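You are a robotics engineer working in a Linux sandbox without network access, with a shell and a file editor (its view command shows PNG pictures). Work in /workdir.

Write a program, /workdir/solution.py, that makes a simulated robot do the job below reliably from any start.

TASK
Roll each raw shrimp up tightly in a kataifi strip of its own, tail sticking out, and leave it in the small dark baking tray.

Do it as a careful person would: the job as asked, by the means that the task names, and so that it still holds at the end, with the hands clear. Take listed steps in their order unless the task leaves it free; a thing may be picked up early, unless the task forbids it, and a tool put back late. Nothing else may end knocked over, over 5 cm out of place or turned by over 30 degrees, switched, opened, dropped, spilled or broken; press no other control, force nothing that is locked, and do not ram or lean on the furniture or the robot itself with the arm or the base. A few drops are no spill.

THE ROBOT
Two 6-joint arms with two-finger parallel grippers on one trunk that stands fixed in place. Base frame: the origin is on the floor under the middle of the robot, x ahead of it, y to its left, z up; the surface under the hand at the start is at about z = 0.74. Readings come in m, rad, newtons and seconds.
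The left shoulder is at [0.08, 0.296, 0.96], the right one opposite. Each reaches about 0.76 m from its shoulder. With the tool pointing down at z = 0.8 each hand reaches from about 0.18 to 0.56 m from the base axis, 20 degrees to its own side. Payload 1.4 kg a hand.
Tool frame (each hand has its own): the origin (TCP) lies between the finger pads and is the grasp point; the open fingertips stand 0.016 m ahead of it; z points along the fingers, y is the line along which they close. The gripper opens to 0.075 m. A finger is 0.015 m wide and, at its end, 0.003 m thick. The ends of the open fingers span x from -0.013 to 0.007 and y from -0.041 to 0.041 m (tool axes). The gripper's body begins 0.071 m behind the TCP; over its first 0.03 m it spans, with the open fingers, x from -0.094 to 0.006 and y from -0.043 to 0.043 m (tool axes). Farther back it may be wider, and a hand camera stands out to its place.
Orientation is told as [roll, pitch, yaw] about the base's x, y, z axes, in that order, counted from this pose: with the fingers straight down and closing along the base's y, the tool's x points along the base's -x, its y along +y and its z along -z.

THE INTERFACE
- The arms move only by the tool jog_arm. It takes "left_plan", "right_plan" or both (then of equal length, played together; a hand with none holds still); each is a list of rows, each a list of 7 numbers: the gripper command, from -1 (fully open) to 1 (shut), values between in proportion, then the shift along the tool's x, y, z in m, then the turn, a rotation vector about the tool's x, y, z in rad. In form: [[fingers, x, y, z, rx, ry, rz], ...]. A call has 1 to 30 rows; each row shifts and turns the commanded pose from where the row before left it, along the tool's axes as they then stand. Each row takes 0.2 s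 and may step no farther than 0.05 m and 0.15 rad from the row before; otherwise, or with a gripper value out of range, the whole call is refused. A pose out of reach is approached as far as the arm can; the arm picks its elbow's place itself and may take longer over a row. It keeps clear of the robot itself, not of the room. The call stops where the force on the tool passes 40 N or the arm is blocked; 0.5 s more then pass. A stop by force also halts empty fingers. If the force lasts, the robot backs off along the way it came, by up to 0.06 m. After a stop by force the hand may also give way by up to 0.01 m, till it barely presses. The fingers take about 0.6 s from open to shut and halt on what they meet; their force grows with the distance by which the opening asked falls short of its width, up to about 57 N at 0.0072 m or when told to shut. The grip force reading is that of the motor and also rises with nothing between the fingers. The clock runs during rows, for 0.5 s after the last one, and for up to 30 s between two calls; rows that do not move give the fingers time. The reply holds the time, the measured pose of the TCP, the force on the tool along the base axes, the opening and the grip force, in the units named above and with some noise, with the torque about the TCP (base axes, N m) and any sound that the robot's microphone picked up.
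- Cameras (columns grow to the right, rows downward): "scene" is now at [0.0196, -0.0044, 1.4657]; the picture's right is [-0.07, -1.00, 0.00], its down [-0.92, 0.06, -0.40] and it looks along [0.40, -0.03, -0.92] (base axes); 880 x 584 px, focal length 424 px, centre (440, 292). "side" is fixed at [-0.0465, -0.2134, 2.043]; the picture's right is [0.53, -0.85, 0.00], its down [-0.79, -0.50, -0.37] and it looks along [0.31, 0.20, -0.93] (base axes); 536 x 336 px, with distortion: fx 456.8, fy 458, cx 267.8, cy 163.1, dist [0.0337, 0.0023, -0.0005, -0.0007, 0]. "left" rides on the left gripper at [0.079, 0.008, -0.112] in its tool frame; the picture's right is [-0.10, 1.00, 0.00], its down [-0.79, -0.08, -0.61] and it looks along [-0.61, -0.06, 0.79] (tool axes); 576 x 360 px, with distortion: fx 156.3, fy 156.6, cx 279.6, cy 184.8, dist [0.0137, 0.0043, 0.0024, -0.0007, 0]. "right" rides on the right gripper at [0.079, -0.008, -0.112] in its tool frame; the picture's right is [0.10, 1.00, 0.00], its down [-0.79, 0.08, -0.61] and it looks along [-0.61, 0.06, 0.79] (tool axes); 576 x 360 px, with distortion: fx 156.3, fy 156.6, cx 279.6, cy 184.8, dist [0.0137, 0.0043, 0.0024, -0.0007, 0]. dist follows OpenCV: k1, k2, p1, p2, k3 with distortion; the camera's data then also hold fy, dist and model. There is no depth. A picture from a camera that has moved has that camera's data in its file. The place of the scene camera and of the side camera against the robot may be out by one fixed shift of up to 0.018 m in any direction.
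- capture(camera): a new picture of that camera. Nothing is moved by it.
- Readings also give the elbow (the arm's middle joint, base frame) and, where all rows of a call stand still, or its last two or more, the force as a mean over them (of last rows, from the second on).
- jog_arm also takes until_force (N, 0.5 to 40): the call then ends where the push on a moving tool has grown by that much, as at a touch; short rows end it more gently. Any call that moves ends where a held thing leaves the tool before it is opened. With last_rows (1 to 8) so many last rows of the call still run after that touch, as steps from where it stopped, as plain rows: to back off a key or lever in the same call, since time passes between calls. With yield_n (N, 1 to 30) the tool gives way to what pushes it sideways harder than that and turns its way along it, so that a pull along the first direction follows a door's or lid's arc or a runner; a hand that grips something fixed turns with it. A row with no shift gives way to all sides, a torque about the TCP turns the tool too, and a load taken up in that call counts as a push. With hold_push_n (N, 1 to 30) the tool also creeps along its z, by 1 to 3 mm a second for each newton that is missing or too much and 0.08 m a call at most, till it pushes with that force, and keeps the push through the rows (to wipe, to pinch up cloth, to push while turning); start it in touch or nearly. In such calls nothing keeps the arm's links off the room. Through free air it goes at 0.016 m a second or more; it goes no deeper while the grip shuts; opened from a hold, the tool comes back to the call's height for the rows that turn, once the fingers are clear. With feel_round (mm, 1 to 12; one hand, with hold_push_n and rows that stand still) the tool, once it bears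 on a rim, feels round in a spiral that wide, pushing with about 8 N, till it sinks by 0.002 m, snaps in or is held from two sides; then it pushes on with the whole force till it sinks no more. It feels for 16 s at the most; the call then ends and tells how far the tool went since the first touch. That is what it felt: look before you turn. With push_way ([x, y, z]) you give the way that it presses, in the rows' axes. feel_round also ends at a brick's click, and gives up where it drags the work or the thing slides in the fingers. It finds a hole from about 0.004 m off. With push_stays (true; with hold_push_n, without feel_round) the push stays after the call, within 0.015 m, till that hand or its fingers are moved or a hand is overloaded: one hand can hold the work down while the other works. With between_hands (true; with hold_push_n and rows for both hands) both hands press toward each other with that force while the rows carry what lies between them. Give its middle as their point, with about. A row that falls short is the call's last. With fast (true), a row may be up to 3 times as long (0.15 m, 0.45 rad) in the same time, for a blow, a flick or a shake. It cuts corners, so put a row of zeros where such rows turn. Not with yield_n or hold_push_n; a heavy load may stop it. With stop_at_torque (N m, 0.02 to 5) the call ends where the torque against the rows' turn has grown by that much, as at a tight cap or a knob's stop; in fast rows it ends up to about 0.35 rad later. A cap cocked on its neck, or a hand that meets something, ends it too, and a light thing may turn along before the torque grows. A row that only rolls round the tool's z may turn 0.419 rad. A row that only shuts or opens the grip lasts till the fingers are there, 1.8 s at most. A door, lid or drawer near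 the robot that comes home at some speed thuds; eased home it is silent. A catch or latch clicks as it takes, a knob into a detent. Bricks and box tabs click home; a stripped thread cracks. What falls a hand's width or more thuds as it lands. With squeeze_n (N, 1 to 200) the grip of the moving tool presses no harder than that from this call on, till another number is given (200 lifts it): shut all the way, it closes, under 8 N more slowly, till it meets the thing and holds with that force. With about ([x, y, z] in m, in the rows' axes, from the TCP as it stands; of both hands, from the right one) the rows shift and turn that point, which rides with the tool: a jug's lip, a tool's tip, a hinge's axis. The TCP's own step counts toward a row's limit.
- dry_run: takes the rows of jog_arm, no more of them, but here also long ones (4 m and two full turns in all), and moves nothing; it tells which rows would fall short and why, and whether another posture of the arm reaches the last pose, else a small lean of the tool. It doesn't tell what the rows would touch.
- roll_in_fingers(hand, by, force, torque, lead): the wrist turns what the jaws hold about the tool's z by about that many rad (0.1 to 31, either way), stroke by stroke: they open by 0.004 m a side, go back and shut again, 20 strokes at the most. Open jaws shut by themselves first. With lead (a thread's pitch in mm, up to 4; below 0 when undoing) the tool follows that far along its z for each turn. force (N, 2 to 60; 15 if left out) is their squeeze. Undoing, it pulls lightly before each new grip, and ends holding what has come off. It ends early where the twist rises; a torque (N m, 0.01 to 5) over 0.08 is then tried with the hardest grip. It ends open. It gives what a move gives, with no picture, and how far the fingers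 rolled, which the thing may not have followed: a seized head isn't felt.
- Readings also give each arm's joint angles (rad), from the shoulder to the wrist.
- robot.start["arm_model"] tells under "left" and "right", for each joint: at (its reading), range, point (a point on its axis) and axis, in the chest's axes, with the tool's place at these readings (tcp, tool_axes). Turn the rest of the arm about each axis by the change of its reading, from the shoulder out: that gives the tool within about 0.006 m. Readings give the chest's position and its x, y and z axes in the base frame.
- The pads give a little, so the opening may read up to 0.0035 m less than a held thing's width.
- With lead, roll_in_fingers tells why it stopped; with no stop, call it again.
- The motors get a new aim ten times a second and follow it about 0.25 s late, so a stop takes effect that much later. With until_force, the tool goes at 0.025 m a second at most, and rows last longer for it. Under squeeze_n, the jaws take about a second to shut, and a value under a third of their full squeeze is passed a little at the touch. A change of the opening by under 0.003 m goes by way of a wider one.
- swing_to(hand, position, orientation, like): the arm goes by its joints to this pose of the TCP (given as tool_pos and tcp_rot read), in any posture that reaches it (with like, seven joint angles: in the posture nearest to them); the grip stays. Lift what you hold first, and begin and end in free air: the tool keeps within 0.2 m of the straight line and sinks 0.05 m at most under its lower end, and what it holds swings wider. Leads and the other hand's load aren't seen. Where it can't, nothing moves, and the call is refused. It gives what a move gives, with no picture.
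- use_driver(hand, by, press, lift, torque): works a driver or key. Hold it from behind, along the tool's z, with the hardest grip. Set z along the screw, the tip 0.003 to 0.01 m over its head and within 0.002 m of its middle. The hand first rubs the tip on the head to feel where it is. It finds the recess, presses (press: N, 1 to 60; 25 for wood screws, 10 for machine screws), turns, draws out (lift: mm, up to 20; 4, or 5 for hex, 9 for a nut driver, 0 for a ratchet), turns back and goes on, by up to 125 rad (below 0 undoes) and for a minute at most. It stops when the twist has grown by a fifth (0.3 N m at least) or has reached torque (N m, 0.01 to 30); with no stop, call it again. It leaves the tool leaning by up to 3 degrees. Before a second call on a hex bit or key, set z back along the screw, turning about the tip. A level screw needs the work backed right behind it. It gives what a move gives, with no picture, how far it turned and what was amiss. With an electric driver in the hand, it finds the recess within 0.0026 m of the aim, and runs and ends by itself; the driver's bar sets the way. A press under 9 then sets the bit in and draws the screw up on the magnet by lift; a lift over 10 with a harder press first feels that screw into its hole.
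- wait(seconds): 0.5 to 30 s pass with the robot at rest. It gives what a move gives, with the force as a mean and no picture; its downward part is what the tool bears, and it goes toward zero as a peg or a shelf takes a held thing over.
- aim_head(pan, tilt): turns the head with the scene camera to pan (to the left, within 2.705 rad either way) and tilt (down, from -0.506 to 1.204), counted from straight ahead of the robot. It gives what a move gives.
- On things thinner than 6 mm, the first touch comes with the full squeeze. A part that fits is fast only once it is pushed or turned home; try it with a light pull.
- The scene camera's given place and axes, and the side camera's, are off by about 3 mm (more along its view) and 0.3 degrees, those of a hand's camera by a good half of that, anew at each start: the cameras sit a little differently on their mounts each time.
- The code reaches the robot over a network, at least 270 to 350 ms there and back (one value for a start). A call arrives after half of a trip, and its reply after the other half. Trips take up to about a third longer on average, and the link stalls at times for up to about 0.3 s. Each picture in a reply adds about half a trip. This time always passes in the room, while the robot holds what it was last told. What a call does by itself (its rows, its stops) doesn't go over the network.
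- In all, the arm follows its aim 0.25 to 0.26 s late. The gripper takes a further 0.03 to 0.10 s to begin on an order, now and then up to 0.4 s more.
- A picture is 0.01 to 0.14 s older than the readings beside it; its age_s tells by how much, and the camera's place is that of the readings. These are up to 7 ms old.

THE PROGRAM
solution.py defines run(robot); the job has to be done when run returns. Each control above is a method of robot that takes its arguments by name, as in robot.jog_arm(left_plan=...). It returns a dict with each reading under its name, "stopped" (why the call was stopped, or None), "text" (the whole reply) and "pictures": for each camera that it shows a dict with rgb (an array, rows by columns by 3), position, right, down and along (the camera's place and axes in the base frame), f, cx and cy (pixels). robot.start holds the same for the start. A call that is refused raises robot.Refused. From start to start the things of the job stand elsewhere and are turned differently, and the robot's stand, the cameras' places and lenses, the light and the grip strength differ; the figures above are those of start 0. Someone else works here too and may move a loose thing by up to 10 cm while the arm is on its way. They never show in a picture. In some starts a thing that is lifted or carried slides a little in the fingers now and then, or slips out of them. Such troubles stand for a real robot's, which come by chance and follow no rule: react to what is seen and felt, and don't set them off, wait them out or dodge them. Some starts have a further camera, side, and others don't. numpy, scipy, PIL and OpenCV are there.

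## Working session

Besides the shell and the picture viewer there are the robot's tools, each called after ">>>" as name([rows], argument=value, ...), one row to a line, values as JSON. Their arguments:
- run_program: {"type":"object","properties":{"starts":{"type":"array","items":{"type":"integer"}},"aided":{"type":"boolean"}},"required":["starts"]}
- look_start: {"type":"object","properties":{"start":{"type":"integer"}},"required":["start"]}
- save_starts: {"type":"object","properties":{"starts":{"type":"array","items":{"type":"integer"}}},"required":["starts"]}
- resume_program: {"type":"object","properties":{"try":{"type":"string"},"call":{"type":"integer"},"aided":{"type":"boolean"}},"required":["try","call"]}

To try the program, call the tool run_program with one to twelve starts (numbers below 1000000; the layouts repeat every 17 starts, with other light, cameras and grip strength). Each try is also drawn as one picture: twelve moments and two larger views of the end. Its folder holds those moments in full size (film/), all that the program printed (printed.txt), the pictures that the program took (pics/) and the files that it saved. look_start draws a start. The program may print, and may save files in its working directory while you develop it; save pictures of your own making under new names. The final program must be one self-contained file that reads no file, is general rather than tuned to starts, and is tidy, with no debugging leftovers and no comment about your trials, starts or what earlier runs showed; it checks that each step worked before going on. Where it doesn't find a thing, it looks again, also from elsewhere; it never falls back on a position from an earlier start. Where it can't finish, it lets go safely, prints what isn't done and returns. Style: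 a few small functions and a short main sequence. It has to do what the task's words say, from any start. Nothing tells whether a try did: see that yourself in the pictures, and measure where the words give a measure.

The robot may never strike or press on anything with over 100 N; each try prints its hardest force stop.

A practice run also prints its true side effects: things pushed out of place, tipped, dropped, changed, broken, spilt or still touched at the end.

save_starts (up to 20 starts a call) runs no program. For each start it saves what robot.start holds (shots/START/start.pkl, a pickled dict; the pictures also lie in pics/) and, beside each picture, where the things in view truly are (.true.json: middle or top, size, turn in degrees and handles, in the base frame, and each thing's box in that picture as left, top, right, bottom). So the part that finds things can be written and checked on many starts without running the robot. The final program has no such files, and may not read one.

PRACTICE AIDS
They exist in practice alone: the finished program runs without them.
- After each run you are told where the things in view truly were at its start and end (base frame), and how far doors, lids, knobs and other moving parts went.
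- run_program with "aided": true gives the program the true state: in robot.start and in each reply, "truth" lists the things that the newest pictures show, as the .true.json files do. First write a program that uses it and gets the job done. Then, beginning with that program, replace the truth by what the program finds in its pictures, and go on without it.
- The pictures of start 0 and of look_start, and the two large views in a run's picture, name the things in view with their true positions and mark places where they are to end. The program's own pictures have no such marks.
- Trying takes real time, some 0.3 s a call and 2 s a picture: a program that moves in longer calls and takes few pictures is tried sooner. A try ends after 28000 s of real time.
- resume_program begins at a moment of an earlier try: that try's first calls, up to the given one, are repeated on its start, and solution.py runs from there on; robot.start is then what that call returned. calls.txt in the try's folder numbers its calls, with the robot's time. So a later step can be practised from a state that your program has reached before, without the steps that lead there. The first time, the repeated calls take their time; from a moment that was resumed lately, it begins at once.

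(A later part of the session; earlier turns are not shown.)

```bash
cd /workdir; cat dev/dbg.py; cat dev/roll1.py; cat dev/e23.py
```

```text
import pickle, builtins
np.set_printoptions(precision=4, suppress=True, linewidth=200)
_LOG=open('log.txt','w')
def note(*a): builtins.print(*a,file=_LOG); _LOG.flush()
def things(reply,name):
    t=reply['truth']; t=t['things'] if isinstance(t,dict) else t
    return [x for x in t if name in x['name'] and 'centre' in x]
class Spy:
    def __init__(s,r): s.r=r; s.start=r.start; s.Refused=r.Refused; s.truth=r.start.get('truth'); s.t=0
    def __getattr__(s,n):
        def f(**k):
            rep=getattr(s.r,n)(**k)
            if rep.get('truth') is not None: s.truth=rep['truth']
            s.t=rep.get('time_s',s.t); return rep
        return f
def run(robot):
    try: main(Spy(robot))
    except Exception:
        import traceback; note(traceback.format_exc()); builtins.print('EXC')
_N=[0]
def snap(arm,tag):
    e=(arm.true_place(arm.joints)-arm.place); f=arm.reply[arm.name+'_wrist_force']; v=arm.look(); _N[0]+=1; T=arm.robot.truth; x=''
    if LANE[0] is not None and T is not None:
        ln=LANE[0]; e[:3]=e[:3]@ln.axes
        for t in things({'truth':T},'raw'):
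            c=ln.local(np.array(t['centre'])+0.018*heading(rad(t['yaw'])))
            if abs(c[1])<0.05 and -.1<c[0]<.3: x+=' shr %s y%d t%d'%((c*1000).round(0).astype(int),np.degrees(wrapped(rad(t['yaw'])-ln.yaw-np.pi/2,np.pi)),t['tilt'])
        for t in things({'truth':T},'strip'):
            c=ln.local(np.array(t['own_corners'])); c=np.array([c[:2].mean(0),c[2:].mean(0)])[::int(ln.way)]
            if abs(c[0,1])<0.05: x+=' ends %s %s'%tuple((c*1000).round(0).astype(int))
    note('%d'%_N[0],tag,'t%.0f'%arm.robot.t,'w%.1f'%(arm.width*1000),'e',(e[:3]*1000).round(1),'F',np.round(f).astype(int),x)
    tip=arm.true_place(arm.joints)[:3]; c=v.pixels(tip).round().astype(int); im=cv2.resize(v.rgb[c[1]-85:c[1]+35,c[0]-70:c[0]+70],None,fx=2,fy=2,interpolation=cv2.INTER_CUBIC).clip(0,255).astype(np.uint8)
    cv2.putText(im,'%d %s'%(_N[0],tag),(3,14),0,0.5,(0,255,0)); cv2.imwrite('snap%03d.png'%_N[0],im[...,::-1]); return v
LANE=[None]
def home(a): return pose([0.28,a.side*0.30,0.99],0)
def calibrate(a,board):
    sh=[]
    for up,tilt,least in ((0.11,0,0),(0.05,20,15),(0.05,-35,0),(0.04,0,0)):
        for lean in rad(np.arange(least,40,5)):
            p=board.at(0,a.side*(0.135-0.076*np.cos(lean)-0.128*np.sin(lean))); p[0]=max(board.point[0]-0.115,np.clip(board.point[0],0.30,0.36))-0.1*np.sin(rad(tilt))*(tilt<0)
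            q=Lane(p,board.yaw).hand(a,0,up,rad(tilt),lean=lean)
            if a.reaches(q): break
        else: continue
        a.travel(q,0.02); sh.append(int(a.learn_from(a.look(),board)))
    p=board.at(0,a.side*0.005); p[0]=max(board.point[0]-0.1,np.clip(board.point[0],0.30,0.38)); ln=Lane(p,board.yaw); q=ln.hand(a,0,0.008); a.travel(raised(q,0.02),0.002)
    z=a.feel(q)[2]-BOARD_Z; a.error[8]-=z-0.0075*np.sin(LEAN); a.place=a.true_place(a.goal); F=a.reply[a.name+'_wrist_force'][2]; a.move(raised(a.place,0.06))
    note('cal',a.name,sh,np.degrees(a.error[:6]).round(1),(a.error[6:9]*1000).round(1),'touch %.1f F %.0f'%(z*1000,F))
def state(arm,tag):
    global note
    keep=note; note=lambda *a:0; e=(arm.true_place(arm.joints)-arm.place)[:3]@LANE[0].axes*1000; f=arm.reply[arm.name+'_wrist_force'][2]; snap(arm,tag); note=keep; ln=LANE[0]; T={'truth':arm.robot.truth}
    try:
        t=min(things(T,'raw'),key=lambda t:abs(ln.local(np.array(t['centre']))[1])); c=ln.local(np.array(t['centre'])+0.018*heading(rad(t['yaw'])))*1000
        k=min((ln.local(np.array(t['own_corners']))*1000 for t in things(T,'strip')),key=lambda k:abs(k[:,1].mean())); k=np.array([k[:2].mean(0),k[2:].mean(0)])[::int(ln.way)]; d=k[0]-c
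    except Exception: return tag+' ?'
    return '%s w%.0f e%.0f,%.0f F%.0f s%.0f h%.0f t%d a%.0f r%.0f L%.0f'%(tag[0],arm.width*1000,e[0],e[2],f,c[0],c[2],t['tilt'],np.degrees(np.arctan2(-d[0],-d[2]))%360,np.hypot(d[0],d[2]),k[1,0]-c[0])
def start_no():
    import os,re
    m=re.search(r'start(\d+)',os.getcwd()); return int(m.group(1)) if m else None
def fetch_true(L,s,lane,along):
    c=np.array(s['centre'])+0.018*heading(rad(s['yaw'])); c[2]=s['foot_top_z'][0]+0.005
    cand=sorted([(abs(t)*1.5+abs(l-10),f,t,l) for f in(0,180) for t in range(-40,41,10) for l in range(-20,50,10)])
    for _,f,t,l in cand:
        p=pose(c,wrapped(rad(s['yaw']+f)),rad(t),rad(l)); p[2]+=0.018*abs(np.sin(p[4]))*0.5
        if L.reaches(p,raised(p,0.06)): break
    note('pick',f,t,l); L.travel(raised(p,0.06),0.045); L.move(raised(p,0.025),free=True); L.move(p,step=0.01); L.grip(0,4); L.move(raised(p,0.07))
    q=lane.hand(L,along,p[2]-s['foot_top_z'][0]+0.002,0,lean=p[5]); L.travel(raised(q,0.04)); L.move(raised(q,0.012),free=True); L.move(q,step=0.004); L.grip(0.034); L.move(raised(q,0.04),step=0.01); snap(L,'laid')
    for k in range(2):
        s=shrimp_at(L.robot,lane)
        if abs(s-along)<0.004 or abs(s-along)>0.04: break
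        q=lane.hand(L,s,0.008); L.move(raised(q,0.03),opening=0.04); L.move(q,step=0.006); L.grip(0,4); L.move(raised(q,0.004)); q=lane.hand(L,along,0.008); L.move(raised(q,0.004),q,step=0.003); L.grip(0.034); L.move(raised(q,0.04),step=0.01); snap(L,'relaid')
def shrimp_at(robot,lane):
    c=[lane.local(np.array(t['centre'])+0.018*heading(rad(t['yaw']))) for t in things({'truth':robot.truth},'raw')]
    return min(c,key=lambda c:abs(c[1]))[0]
def setup(robot):
    L,R=Arm(robot,'left'),Arm(robot,'right'); R.travel(home(R)); L.travel(home(L)); robot.aim_head(pan=0.0,tilt=1.05); rep=robot.capture(camera='scene')
    bd=things(rep,'board')[0]; board=Frame([*bd['centre'][:2],BOARD_Z],rad(bd['yaw']+90)); lanes=[]
    for t in sorted(things(rep,'strip'),key=lambda t:-t['centre'][1]):
        c=np.array(t['own_corners']); a,b=c[:2].mean(0),c[2:].mean(0); over=-0.13-board.local(a)[0]
        if a[0]<0.275: a,b=b,a
        lanes.append(Lane(a,np.arctan2(*(b-a)[1::-1]))); lanes[-1].over=over
    return L,R,board,lanes,sorted(things(rep,'raw'),key=lambda s:s['centre'][0])
def variant():
    p='/workdir/dev/variant.txt'; v=open(p).read().split(); open(p,'w').write(' '.join(v[1:]+v[:1])); return v[0]
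def brief(arm,tag=''):
    ln=LANE[0]; T={'truth':arm.robot.truth}; P=arm.true_place(arm.joints); e=(P-arm.place)[:3]@ln.axes*1000; f=arm.reply.get(arm.name+'_wrist_force',[0,0,0])[2]; tip=ln.local(P[:3])*1000
    try:
        t=min(things(T,'raw'),key=lambda t:abs(ln.local(np.array(t['centre']))[1])); c=ln.local(np.array(t['centre'])+0.018*heading(rad(t['yaw'])))*1000
        k=min((ln.local(np.array(t['own_corners']))*1000 for t in things(T,'strip')),key=lambda k:abs(k[:,1].mean())); k=np.array([k[:2].mean(0),k[2:].mean(0)])[::int(ln.way)]; d=k[0]-c
    except Exception: return tag+' ?'
    return '%s w%.0f tip%.0f,%.0f F%.0f s%.0f h%.0f y%d t%d a%.0f r%.0f L%.0f'%(tag,arm.width*1000,tip[0],tip[2],f,c[0],c[2],np.degrees(wrapped(rad(t['yaw'])-ln.yaw-np.pi/2,np.pi)),t['tilt'],np.degrees(np.arctan2(-d[0],-d[2]))%360,np.hypot(d[0],d[2]),k[1,0]-c[0])
def quiet_snap(arm,tag):
    global note
    keep=note; note=lambda *a:0; snap(arm,tag); note=keep
def resumed(robot,n,deg,mm):
    import json,glob
    now=robot.start; robot.start=pickle.load(open(f'/workdir/shots/{n}/start.pkl','rb')); a=Arm(robot,'left'); a.error[:6]=rad(deg); a.error[6:9]=np.array(mm)/1000
    a.read(robot.wait(seconds=0.5)); a.restart(); a.opening=a.width
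    T={'truth':json.load(open(f'/workdir/shots/{n}/pics/000_side.true.json' if glob.glob(f'/workdir/shots/{n}/pics/000_side.true.json') else f'/workdir/shots/{n}/pics/000_scene.true.json'))['things']}
    t=max(things(T,'strip'),key=lambda t:t['centre'][1]); c=np.array(t['own_corners']); p,q=c[:2].mean(0),c[2:].mean(0); LANE[0]=lane=Lane(p,np.arctan2(*(q-p)[1::-1]))
    for k in range(4):
        a.move(lane.hand(a,0.05+0.02*(k%2),0.05+0.01*(k%2),rad(-20+10*(k%2)))); a.sag+=(0.9,0.5,0.4,0.3)[k]*(a.goal-a.joints)
    note('resumed',p,np.degrees(a.sag).round(1),brief(a)); return a,lane
_brief=brief
def brief(arm,tag=''):
    x=_brief(arm,tag); return x if '?' not in x else x+' a0 L150'
def far_end(a,lane):
    k=min((lane.local(np.array(t['own_corners'])) for t in things({'truth':a.robot.truth},'strip')),key=lambda k:abs(k[:,1].mean())); k=np.array([k[:2].mean(0),k[2:].mean(0)])[::int(lane.way)]; return k[1]
def side(a,lane,tag):
    s=shrimp_at(a.robot,lane)
    for lean in (35,30,25,20):
        q=lane.hand(a,s,0.04,0,across=-a.side*lane.way*0.03,lean=rad(lean))
        if a.reaches(q): break
    a.move(raised(a.place,0.02)); a.move(q,opening=0.07,free=True); v=a.look(); _N[0]+=1
    c=v.pixels(lane.at(s,0,0.013)).round().astype(int); im=cv2.resize(v.rgb[c[1]-45:c[1]+35,c[0]-47:c[0]+47],(280,240),interpolation=cv2.INTER_CUBIC).clip(0,255).astype(np.uint8)
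    cv2.putText(im,'%d %s'%(_N[0],tag),(3,14),0,0.5,(0,255,0)); cv2.imwrite('snap%03d.png'%_N[0],im[...,::-1]); note(brief(a,tag))
def unlimit(a): a.robot.jog_arm(**{a.name+'_plan':[[1-2*a.opening/OPEN]+[0.]*6]},squeeze_n=200)
def roll_now(a,ln):
    T={'truth':a.robot.truth}; tip=a.true_place(a.joints)[:3]
    t=min(things(T,'raw'),key=lambda t:np.linalg.norm(t['centre']-tip)); k=min(things(T,'strip'),key=lambda s:np.linalg.norm(np.mean(s['own_corners'][:2] if ln.way>0 else s['own_corners'][2:],0)-t['centre']))
    k=ln.local(np.array(k['own_corners'])); k=np.array([k[:2].mean(0),k[2:].mean(0)])[::int(ln.way)]
    return ln.local(np.array(t['centre'])+0.021*heading(rad(t['yaw']))),wrapped(rad(t['yaw'])-ln.yaw),t['tilt'],k
def brief(a,tag=''):
    ln=LANE[0]; P=a.true_place(a.joints); f=a.reply.get(a.name+'_wrist_force',[0,0,0])[2]; tip=ln.local(P[:3])*1000
    try: c,y,t,k=roll_now(a,ln)
    except Exception: return tag+' ?'
    c=c*1000; k=k*1000; d=k[0]-c
    return '%s w%.0f tip%.0f,%.0f F%.0f s%.0f,%.0f,%.0f y%d t%d a%.0f r%.0f o%.0f L%.0f,%.0f,%.0f'%(tag,a.width*1000,tip[0],tip[2],f,*c,np.degrees(wrapped(y-np.pi/2,np.pi)),t,np.degrees(np.arctan2(-d[0],-d[2]))%360,np.hypot(d[0],d[2]),d[1],k[1,0]-c[0],k[1,1]-c[1],k[1,2])
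def shrimp_at(robot,lane):
    c=[lane.local(np.array(t['centre'])+0.021*heading(rad(t['yaw']))) for t in things({'truth':robot.truth},'raw')]
    return min(c,key=lambda c:np.hypot(c[1],0.3*(c[0]-0.06)))[0]
def adjust(a,lane,along):
    for k in range(3):
        c,y,t,_=roll_now(a,lane); y=wrapped(y-np.pi/2,np.pi)
        if abs(c[0]-along)<0.003 and abs(c[1])<0.003 and abs(y)<rad(4): break
        here=Lane(lane.at(*c),lane.yaw+y,way=lane.way); q=here.hand(a,0,0.007); a.move(raised(q,0.03),opening=0.045,free=True); a.move(q,step=0.008); a.grip(0,4); a.move(raised(q,0.005)); q=lane.hand(a,along,0.007); a.move(raised(q,0.005),q,step=0.004); a.grip(0.034); a.move(raised(q,0.04),step=0.01)
    note(brief(a,'adjusted %d'%k))
def fetch_true(L,s,lane,along):
  for k in range(3):
    c=np.array(s['centre'])+0.021*heading(rad(s['yaw'])); c[2]=s['foot_top_z'][0]+0.004
    cand=sorted([(abs(t)*1.5+abs(l-10),f,t,l) for f in(0,180) for t in range(-40,41,10) for l in range(-20,50,10)])
    for _,f,t,l in cand:
        p=pose(c,wrapped(rad(s['yaw']+f)),rad(t),rad(l)); p[2]+=0.018*abs(np.sin(p[4]))*0.5
        if L.reaches(p,raised(p,0.06)): break
    L.travel(raised(p,0.06),0.06); L.look(); now=min(things({'truth':L.robot.truth},'raw'),key=lambda t:np.linalg.norm(np.array(t['centre'])-s['centre']))
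    if np.linalg.norm(np.array(now['centre'])-s['centre'])<0.003: break
    s=now
  if 1:
    L.move(raised(p,0.025),free=True); L.move(p,step=0.01); L.grip(0,4); L.move(raised(p,0.07))
    q=lane.hand(L,along,p[2]-s['foot_top_z'][0]+0.002,0,lean=p[5]); L.travel(raised(q,0.04)); L.move(raised(q,0.012),free=True); L.move(q,step=0.004); L.grip(0.034); L.move(raised(q,0.04),step=0.01); note(brief(L,'laid'))
def snug(a,lane):
    w=0.025; s=shrimp_at(a.robot,lane); t0,t1=rad(-20),rad(10); h=w/2+0.0005
    gap=0.016; sd=np.r_[lane.axes@[np.cos(t0),0,-np.sin(t0)],0,0,0]*(gap/2-0.004)
    p0=lane.around(a,s,h,t0,-0.001); a.move(lane.around(a,s,h,t0,-0.028)+sd,opening=w+gap,free=True,swing=0.1); a.move(p0+sd,step=0.007); a.move(p0,opening=w+0.008,step=0.001)
    w=a.grip(0,4); ds=0.3*w/2*(t1-t0)
    a.move(*[lane.around(a,s+u*ds,h+0.002*min(1,3*np.sin(np.pi*u)),t0+u*(t1-t0),-0.001) for u in np.linspace(0,1,10)[1:]]); s+=ds
    w=max(0.025,a.width); note(brief(a,'snug')); a.grip(w+0.007); a.move(lane.around(a,s,h,t1,-0.03),step=0.006,opening=w+0.014); unlimit(a)
def stroke_path(r,tilt,gamma,b0,b1):
    g=2*r*np.sin(gamma); loc=[]
    for x,lo,hi in ((g/2+0.003,b0,tilt),(g/2,tilt,tilt+gamma),(-g/2,tilt-gamma,tilt),(-g/2-0.003,tilt,b1)):
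        for b in np.linspace(lo,hi,20): loc.append([x*np.cos(tilt)-r*np.sin(b),-x*np.sin(tilt)-r*np.cos(b)])
    loc=np.array(loc); run=np.r_[0,np.cumsum(np.linalg.norm(np.diff(loc,axis=0),axis=1))]
    return g,run,np.c_[run-loc[:,0],r-loc[:,1]+0.05*run]
def stroke(a,lane,r):
    tilt=rad(-15); s=shrimp_at(a.robot,lane); g,run,p=stroke_path(r,tilt,rad(40),rad(-108),rad(8))
    d=np.r_[0,np.cumsum(np.linalg.norm(np.diff(p,axis=0),axis=1))]; u=np.linspace(0,1,25); p=np.c_[np.interp(u*d[-1],d,p[:,0]),np.interp(u*d[-1],d,p[:,1])]; path=[lane.hand(a,s+x,z,tilt) for x,z in p]
    a.move(lane.hand(a,s+p[0,0]-0.008,0.042,tilt),opening=g,free=True); a.move(lane.hand(a,s+p[0,0]-0.006,p[0,1]+0.002,tilt),free=True,step=0.008)
    a.move(*path,step=0.05); a.move(raised(a.place,0.02),step=0.004); a.robot.wait(seconds=2); note(brief(a,'rest'))
def pic(a,lane,tag,at=None):
    v=a.look(); _N[0]+=1; c=v.pixels(a.true_place(a.joints)[:3] if at is None else at).round().astype(int); im=cv2.resize(v.rgb[c[1]-60:c[1]+60,c[0]-70:c[0]+70],(280,240),interpolation=cv2.INTER_CUBIC).clip(0,255).astype(np.uint8)
    cv2.putText(im,'%d %s'%(_N[0],tag),(3,14),0,0.5,(0,255,0)); cv2.imwrite('snap%03d.png'%_N[0],im[...,::-1])
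def end_view(a,lane,tag):
    c,y,t,k=roll_now(a,lane); a.move(raised(a.place,0.02))
    for lean in (45,40,35,30,25,20):
        q=lane.hand(a,c[0],0.04,0,across=c[1]-a.side*lane.way*0.012,lean=rad(lean))
        if a.reaches(q): break
    a.move(q,opening=0.07,free=True); pic(a,lane,tag,lane.at(*c)); note(brief(a,tag))
def tray_lane(a,way,shift):
    T=a.robot.truth; t=[x for x in (T['things'] if isinstance(T,dict) else T) if 'top' in x]
    tray=Frame(t[0]['top'],rad(t[0]['yaw']+90)); return Lane(tray.at(shift,way*0.078),tray.yaw-way*np.pi/2,0.744,way)
def to_wall(a,lane,wall,r,t1):
    c,y,t,k=roll_now(a,lane); here=Lane(lane.at(*c),lane.yaw+wrapped(y-np.pi/2,np.pi),way=lane.way); d=0.003
    a.move(here.around(a,0,r,rad(-10),-0.025),opening=0.046,free=True); a.move(here.around(a,0,r,rad(-10),d),step=0.007); a.grip(0,4); note(brief(a,'pinched'))
    a.move(here.around(a,0.02,0.05,rad(-10),d),here.around(a,0.0,0.12,0,d)); LANE[0]=wall
    a.travel(wall.around(a,0.13,0.14,0,d)); a.move(wall.around(a,0.12,0.10,0,d),wall.around(a,0.06,0.035,t1,d),wall.around(a,r+0.01,r+0.014,t1,d),free=True)
    c=roll_now(a,wall)[0]; e=c-[r+0.01,0,r+0.014]; note(brief(a,'over tray'),(e*1000).round()); a.error[6:8]+=(wall.axes@e)[:2]; a.place=a.true_place(a.goal)
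    a.move(wall.around(a,r+0.004,r+0.001,t1,d),wall.around(a,r,r+0.001,t1,d),step=0.004); note(brief(a,'at wall')); a.grip(a.width+0.006); a.move(wall.around(a,r,r,t1,-0.025),step=0.006); note(brief(a,'left')); pic(a,wall,'set')
def cycle(a,wall,r,t0,t1,across,lift,show):
    lean=rad(15); w=0.030; d=0.005
    def at(t,depth,side=0.0,fw=0.0,up=0.0): return wall.around(a,r+fw+side*np.cos(t),r+up-side*np.sin(t),t,depth,across,lean)
    a.move(at(t0,-0.016,0.003),opening=w,free=True,swing=0.14); a.move(at(t0,d,0.003),step=0.006); x=brief(a,'  in'); a.move(at(t0,d),opening=0.024); a.grip(0,4); g=a.width
    if show: note(x); pic(a,wall,'grip')
    us=np.linspace(0,1,13)[1:]; a.move(*[at(t0+u*(t1-t0),d,0,0.004*min(1,4*np.sin(np.pi*u)),lift*min(1,3*np.sin(np.pi*u))) for u in us],swing=0.2); x=brief(a,' turned')
    if show: pic(a,wall,'turned')
    a.move(at(t1,d,-0.002),at(t1,d,-0.002),opening=g+0.009); a.move(at(t1,-0.016,-0.002),step=0.006); note(x,'|',brief(a,'')[16:])
def set_down(a,wall,r,t1,d):
    a.move(wall.around(a,r+0.004,r+0.003,t1,d),wall.around(a,r,r+0.002,t1,d),wall.around(a,r,r,t1,d),step=0.006)
def let_go(a,wall,r,t1,d):
    a.grip(a.width+0.006); a.move(wall.around(a,r,r,t1,-0.022),step=0.008)
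def to_wall(a,lane,wall,r,t0,t1,tail):
    c,y,t,k=roll_now(a,lane); here=Lane(lane.at(*c),lane.yaw+0.5*wrapped(y-np.pi/2,np.pi),way=lane.way); d=0.001; sd=0.004
    a.move(here.around(a,sd,r,t0,-0.028),opening=0.044,free=True); a.move(here.around(a,sd,r,t0,d),step=0.007); a.move(here.around(a,0,r,t0,d),opening=0.034,step=0.001); a.grip(0,4); r=a.width/2+0.001
    a.move(*[here.around(a,u*r*(t1-t0),r,t0+u*(t1-t0),d) for u in np.linspace(0,1,6)[1:]]); note(brief(a,'pinched'))
    a.move(here.around(a,0.04,0.05,0,d),here.around(a,0.05,tail+0.02,0,d)); LANE[0]=wall
    a.travel(wall.around(a,tail+0.055,tail+0.04,0,d)); a.move(wall.around(a,0.07,0.04,t1,d),wall.around(a,r+0.014,r+0.008,t1,d),free=True,step=0.012)
    c=roll_now(a,wall)[0]; e=c-[r+0.014,0,r+0.008]; note(brief(a,'over tray'),(e*1000).round()); a.error[6:8]+=(wall.axes@(e*[1,0,0]))[:2]; a.place=a.true_place(a.goal); wall.point+=wall.axes[:,1]*e[1]
    set_down(a,wall,r,t1,d); let_go(a,wall,r,t1,d); note(brief(a,'left')); pic(a,wall,'set'); return r
def cycle(a,wall,r,t0,t1,k,show):
    d=-0.001; s=r+0.001; sd=0.004; w=2*r+0.014
    def at(t,depth,side=0.0,fw=0.0,up=0.0): return wall.around(a,s+fw+side*np.cos(t),r+up-side*np.sin(t),t,depth)
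    a.move(at(t0,-0.02,sd),opening=w,free=True,swing=0.14); a.move(at(t0,d,sd),step=0.007); x=' '.join(brief(a,'in').split()[2:4]); a.move(at(t0,d),opening=w-0.008,step=0.002); a.grip(0,4); g=a.width
    if g<0.02: note('empty',brief(a)); a.grip(w); return r
    r=g/2+0.001; a.move(*[at(t0+u*(t1-t0),d,0,k*u*r*(t1-t0),(1-k)*0.002) for u in np.linspace(0,1,8)[1:]],at(t1,d,0,k*r*(t1-t0),0.003),swing=0.2); set_down(a,wall,r,t1,d); y=brief(a).split()[-1]
    let_go(a,wall,r,t1,d); note(x,'g%.1f'%(g*1000),y,'|',' '.join(brief(a).split()[3:]))
    if show: pic(a,wall,'turned')
    return r
exec(open('/workdir/dev/roll1.py').read())
def main(robot):
    n=start_no() or 12; i=[12,6,32,24,46,23,40,41].index(n); sc=rad({12:-45,6:-28,15:-45,7:-35}[n%17]); t0=rad([-5,-15][i%2]); roll=[1.0,0.3][i//2%2]; stroked=i<2
    L,R,board,lanes,shr=setup(robot); wall=tray_lane(R,1,-0.01); lane=min(lanes,key=lambda l:abs(l.point[1])); c=np.array(min(things({'truth':robot.truth},'strip'),key=lambda t:abs(t['centre'][1]))['own_corners']); p,q=c[:2].mean(0),c[2:].mean(0)
    over=lane.over; LANE[0]=lane=Lane(p,np.arctan2(*(q-p)[1::-1])); calibrate(L,board); fetch_true(L,shr[0],lane,0.066); adjust(L,lane,0.066); L.travel(home(L))
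    a=R; calibrate(a,board); q=wall.hand(a,0.05,0.008); a.travel(raised(q,0.05),0.002); a.move(raised(q,0.02),free=True); z=a.feel(q)[2]-0.744-0.0075*np.sin(LEAN); wall.point[2]+=z; note('tray z',round(z*1000,1),'t0',round(np.degrees(t0)),'roll',roll,'stroked',stroked); a.move(raised(q,0.08))
    held,tilt=scoop_end(a,lane,over,sc); fold_over(a,lane,held,tilt,rad(-10),shrimp_at(robot,lane)); note(brief(a,'folded'))
    if stroked: snug(a,lane); stroke(a,lane,0.013)
    r=to_wall(a,lane,wall,0.0135,rad(-20),rad(25),0.115 if stroked else 0.16)
    for k in range(15):
        left=roll_now(a,wall); left=left[3][1,0]-left[0][0]
        if left<0.008: break
        t1=rad(42); r=cycle(a,wall,r,t0,min(t1,max(rad(15),t0+left/r)),roll,k in(0,2,5,8))
    end_view(a,wall,'end')
```

```bash
cd /workdir; ls runs | tail -12; ls runs/031_start12 runs/031_start12/pics | head -80; cat runs/031_start12/log.txt; cat dev/fake.py
```

```text
030_start29
030_start32
030_start6
030_start7
031_start12
031_start23
031_start24
031_start32
031_start40
031_start41
031_start46
031_start6
runs/031_start12:
calls.txt
film
film.png
log.txt
pics
printed.txt
snap001.png
snap002.png
snap003.png
snap004.png
snap005.png
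snap006.png
snap007.png
solution.py

runs/031_start12/pics:
000_left.json
000_left.png
000_right.json
000_right.png
000_scene.json
000_scene.png
000_side.json
000_side.png
005_scene.json
005_scene.png
007_left.json
007_left.png
010_left.json
010_left.png
012_left.json
012_left.png
015_left.json
015_left.png
025_left.json
025_left.png
061_right.json
061_right.png
064_right.json
064_right.png
066_right.json
066_right.png
069_right.json
069_right.png
095_right.json
095_right.png
131_right.json
131_right.png
141_right.json
141_right.png
161_right.json
161_right.png
189_right.json
189_right.png
217_right.json
217_right.png
220_right.json
220_right.png
cal left [186, 107, 152, 153] [-0.6 -0.2  0.1 -2.  -0.1  0.6] [-2.7  3.5 -0.9] touch 4.4 F 10
laid w34 tip67,45 F-2 s80,10,11 y1 t8 a81 r81 o-10 L149,-10,1
adjusted 2 w34 tip65,48 F-1 s65,1,13 y0 t74 a78 r66 o-1 L165,-1,1
cal right [184, 105, 151, 160] [-0.5  0.   0.3 -1.5 -0.5  1.8] [-0.9  1.2 -0.4] touch 3.9 F 9
tray z -2.2 t0 -5 roll 1.0 stroked True
1 raised t146 w23.8 e [0.7 0.7 0.3] F [ 0  3 -2]  shr [65  4 13] y0 t74 ends [ 4  1 15] [230   0   1]
folded w12 tip87,42 F-2 s73,1,13 y2 t106 a201 r30 o2 L156,-1,1
snug w26 tip77,16 F1 s78,2,17 y2 t132 a218 r23 o1 L151,-2,1
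rest w17 tip143,52 F-1 s110,7,15 y9 t135 a325 r13 o-0 L119,-6,1
STOP right stopped in row 13 (right hand): the force on the tool passed its limit at 49 N (the readings are from after the stop); the commanded pose is now the measured one []
pinched w25 tip111,5 F6 s115,5,15 y7 t126 a346 r12 o-0 L114,-5,1
over tray w25 tip36,25 F1 s41,3,36 y-4 t120 a299 r31 o-6 L94,-13,4 [12.  3. 14.]
left w31 tip30,36 F-2 s9,2,13 y-3 t140 a266 r35 o-6 L115,-21,4
tip24,16 F2 g24.1 L108,-19,4 | s3,-0,17 y-1 t113 a281 r30 o-5 L109,-19,4
tip22,14 F1 g25.2 L96,-13,4 | s5,-3,19 y4 t87 a292 r23 o-1 L99,-14,4
tip22,15 F2 g23.7 L86,-10,4 | s9,-6,20 y6 t58 a323 r16 o1 L85,-10,4
tip22,14 F2 g27.8 L69,-10,4 | s13,-6,18 y6 t22 a21 r14 o1 L68,-9,4
tip23,15 F1 g31.9 L55,-7,4 | s12,-6,16 y6 t5 a58 r16 o-1 L58,-8,4
tip25,18 F2 g30.0 L46,-5,4 | s9,-8,18 y6 t31 a93 r17 o-1 L48,-5,4
tip22,17 F2 g27.3 L35,-3,4 | s7,-10,18 y6 t63 a141 r14 o0 L36,-4,4
tip21,15 F1 g27.4 L22,-3,4 | s8,-12,18 y2 t93 a183 r17 o2 L22,-3,4
tip24,15 F1 g29.8 L2,-1,3 | s7,-15,20 y9 t142 a250 r16 o6 L4,-1,3
end w70 tip8,44 F2 s7,-15,20 y9 t142 a250 r16 o6 L4,-1,3
"""kinematic stand-in for the robot: catches slips of the pen before a real run"""
import pickle,sys,json,glob,os,numpy as np
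from scipy.spatial.transform import Rotation as Rot
sys.path.insert(0,'/workdir/dev'); from lib0 import Kin,rot,rv,rpy_of
class Fake:
    class Refused(Exception): pass
    def __init__(s,n):
        s.start=pickle.load(open(f'/workdir/shots/{n}/start.pkl','rb')); T={}
        for f in glob.glob(f'/workdir/shots/{n}/pics/*.true.json'):
            for t in json.load(open(f))['things']: T[(t['name'],tuple(t.get('centre',t.get('top'))))]=t
        s.start['truth']=list(T.values()); s.st=dict(s.start); s.t=0
        s.K={h:Kin(s.start['arm_model'][h],np.array(s.start['chest position'])) for h in('left','right')}
        s.c={h:(np.array(s.start[h+'_tool_pos']),rot(s.start[h+'_tcp_rot'])) for h in s.K}
    def jog_arm(s,left_plan=None,right_plan=None,**kw):
        for h,pl in(('left',left_plan),('right',right_plan)):
            if pl is None: continue
            assert 1<=len(pl)<=30; p,R=s.c[h]; q=s.st[h+'_joint angles']
            for r in pl:
                assert -1<=r[0]<=1 and np.linalg.norm(r[1:4])<=(0.15 if kw.get("fast") else 0.05) and np.linalg.norm(r[4:])<=0.15,r
                p=p+R@r[1:4]; R=R@rv(r[4:]); q,e=s.K[h].ik(p,R,q)
                if e>1e-3: print('UNREACH',h,p,e)
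            s.c[h]=p,R; s.st.update({h+'_joint angles':list(q),h+'_tool_pos':list(p),h+'_tcp_rot':list(rpy_of(R)),h+'_width':max(0.02 if r[0]==1 else 0,(1-r[0])/2*0.075)}); s.t+=0.2*len(pl)+0.8
        s.st['time_s']=s.t; s.st['text']=''; return dict(s.st)
    def capture(s,camera):
        c=dict(s.start['pictures'][camera])
        if camera in s.c:
            p0,R0=np.array(s.start[camera+'_tool_pos']),rot(s.start[camera+'_tcp_rot']); p,R=s.c[camera]; Q=R@R0.T
            c['position']=p+Q@(c['position']-p0)
            for k in('right','down','along'): c[k]=Q@c[k]
        return {'pictures':{camera:c},'truth':s.start['truth'],'text':'','stopped':None}
    def aim_head(s,**k): return dict(s.st)
    def wait(s,**k): return dict(s.st)
if __name__=='__main__':
    os.makedirs('/tmp/f',exist_ok=True); os.chdir('/tmp/f')
    for n in sys.argv[1:]:
        g={}; exec(open('/workdir/solution.py').read(),g); r=Fake(int(n)); g['run'](r); print(n,'time',r.t)
```

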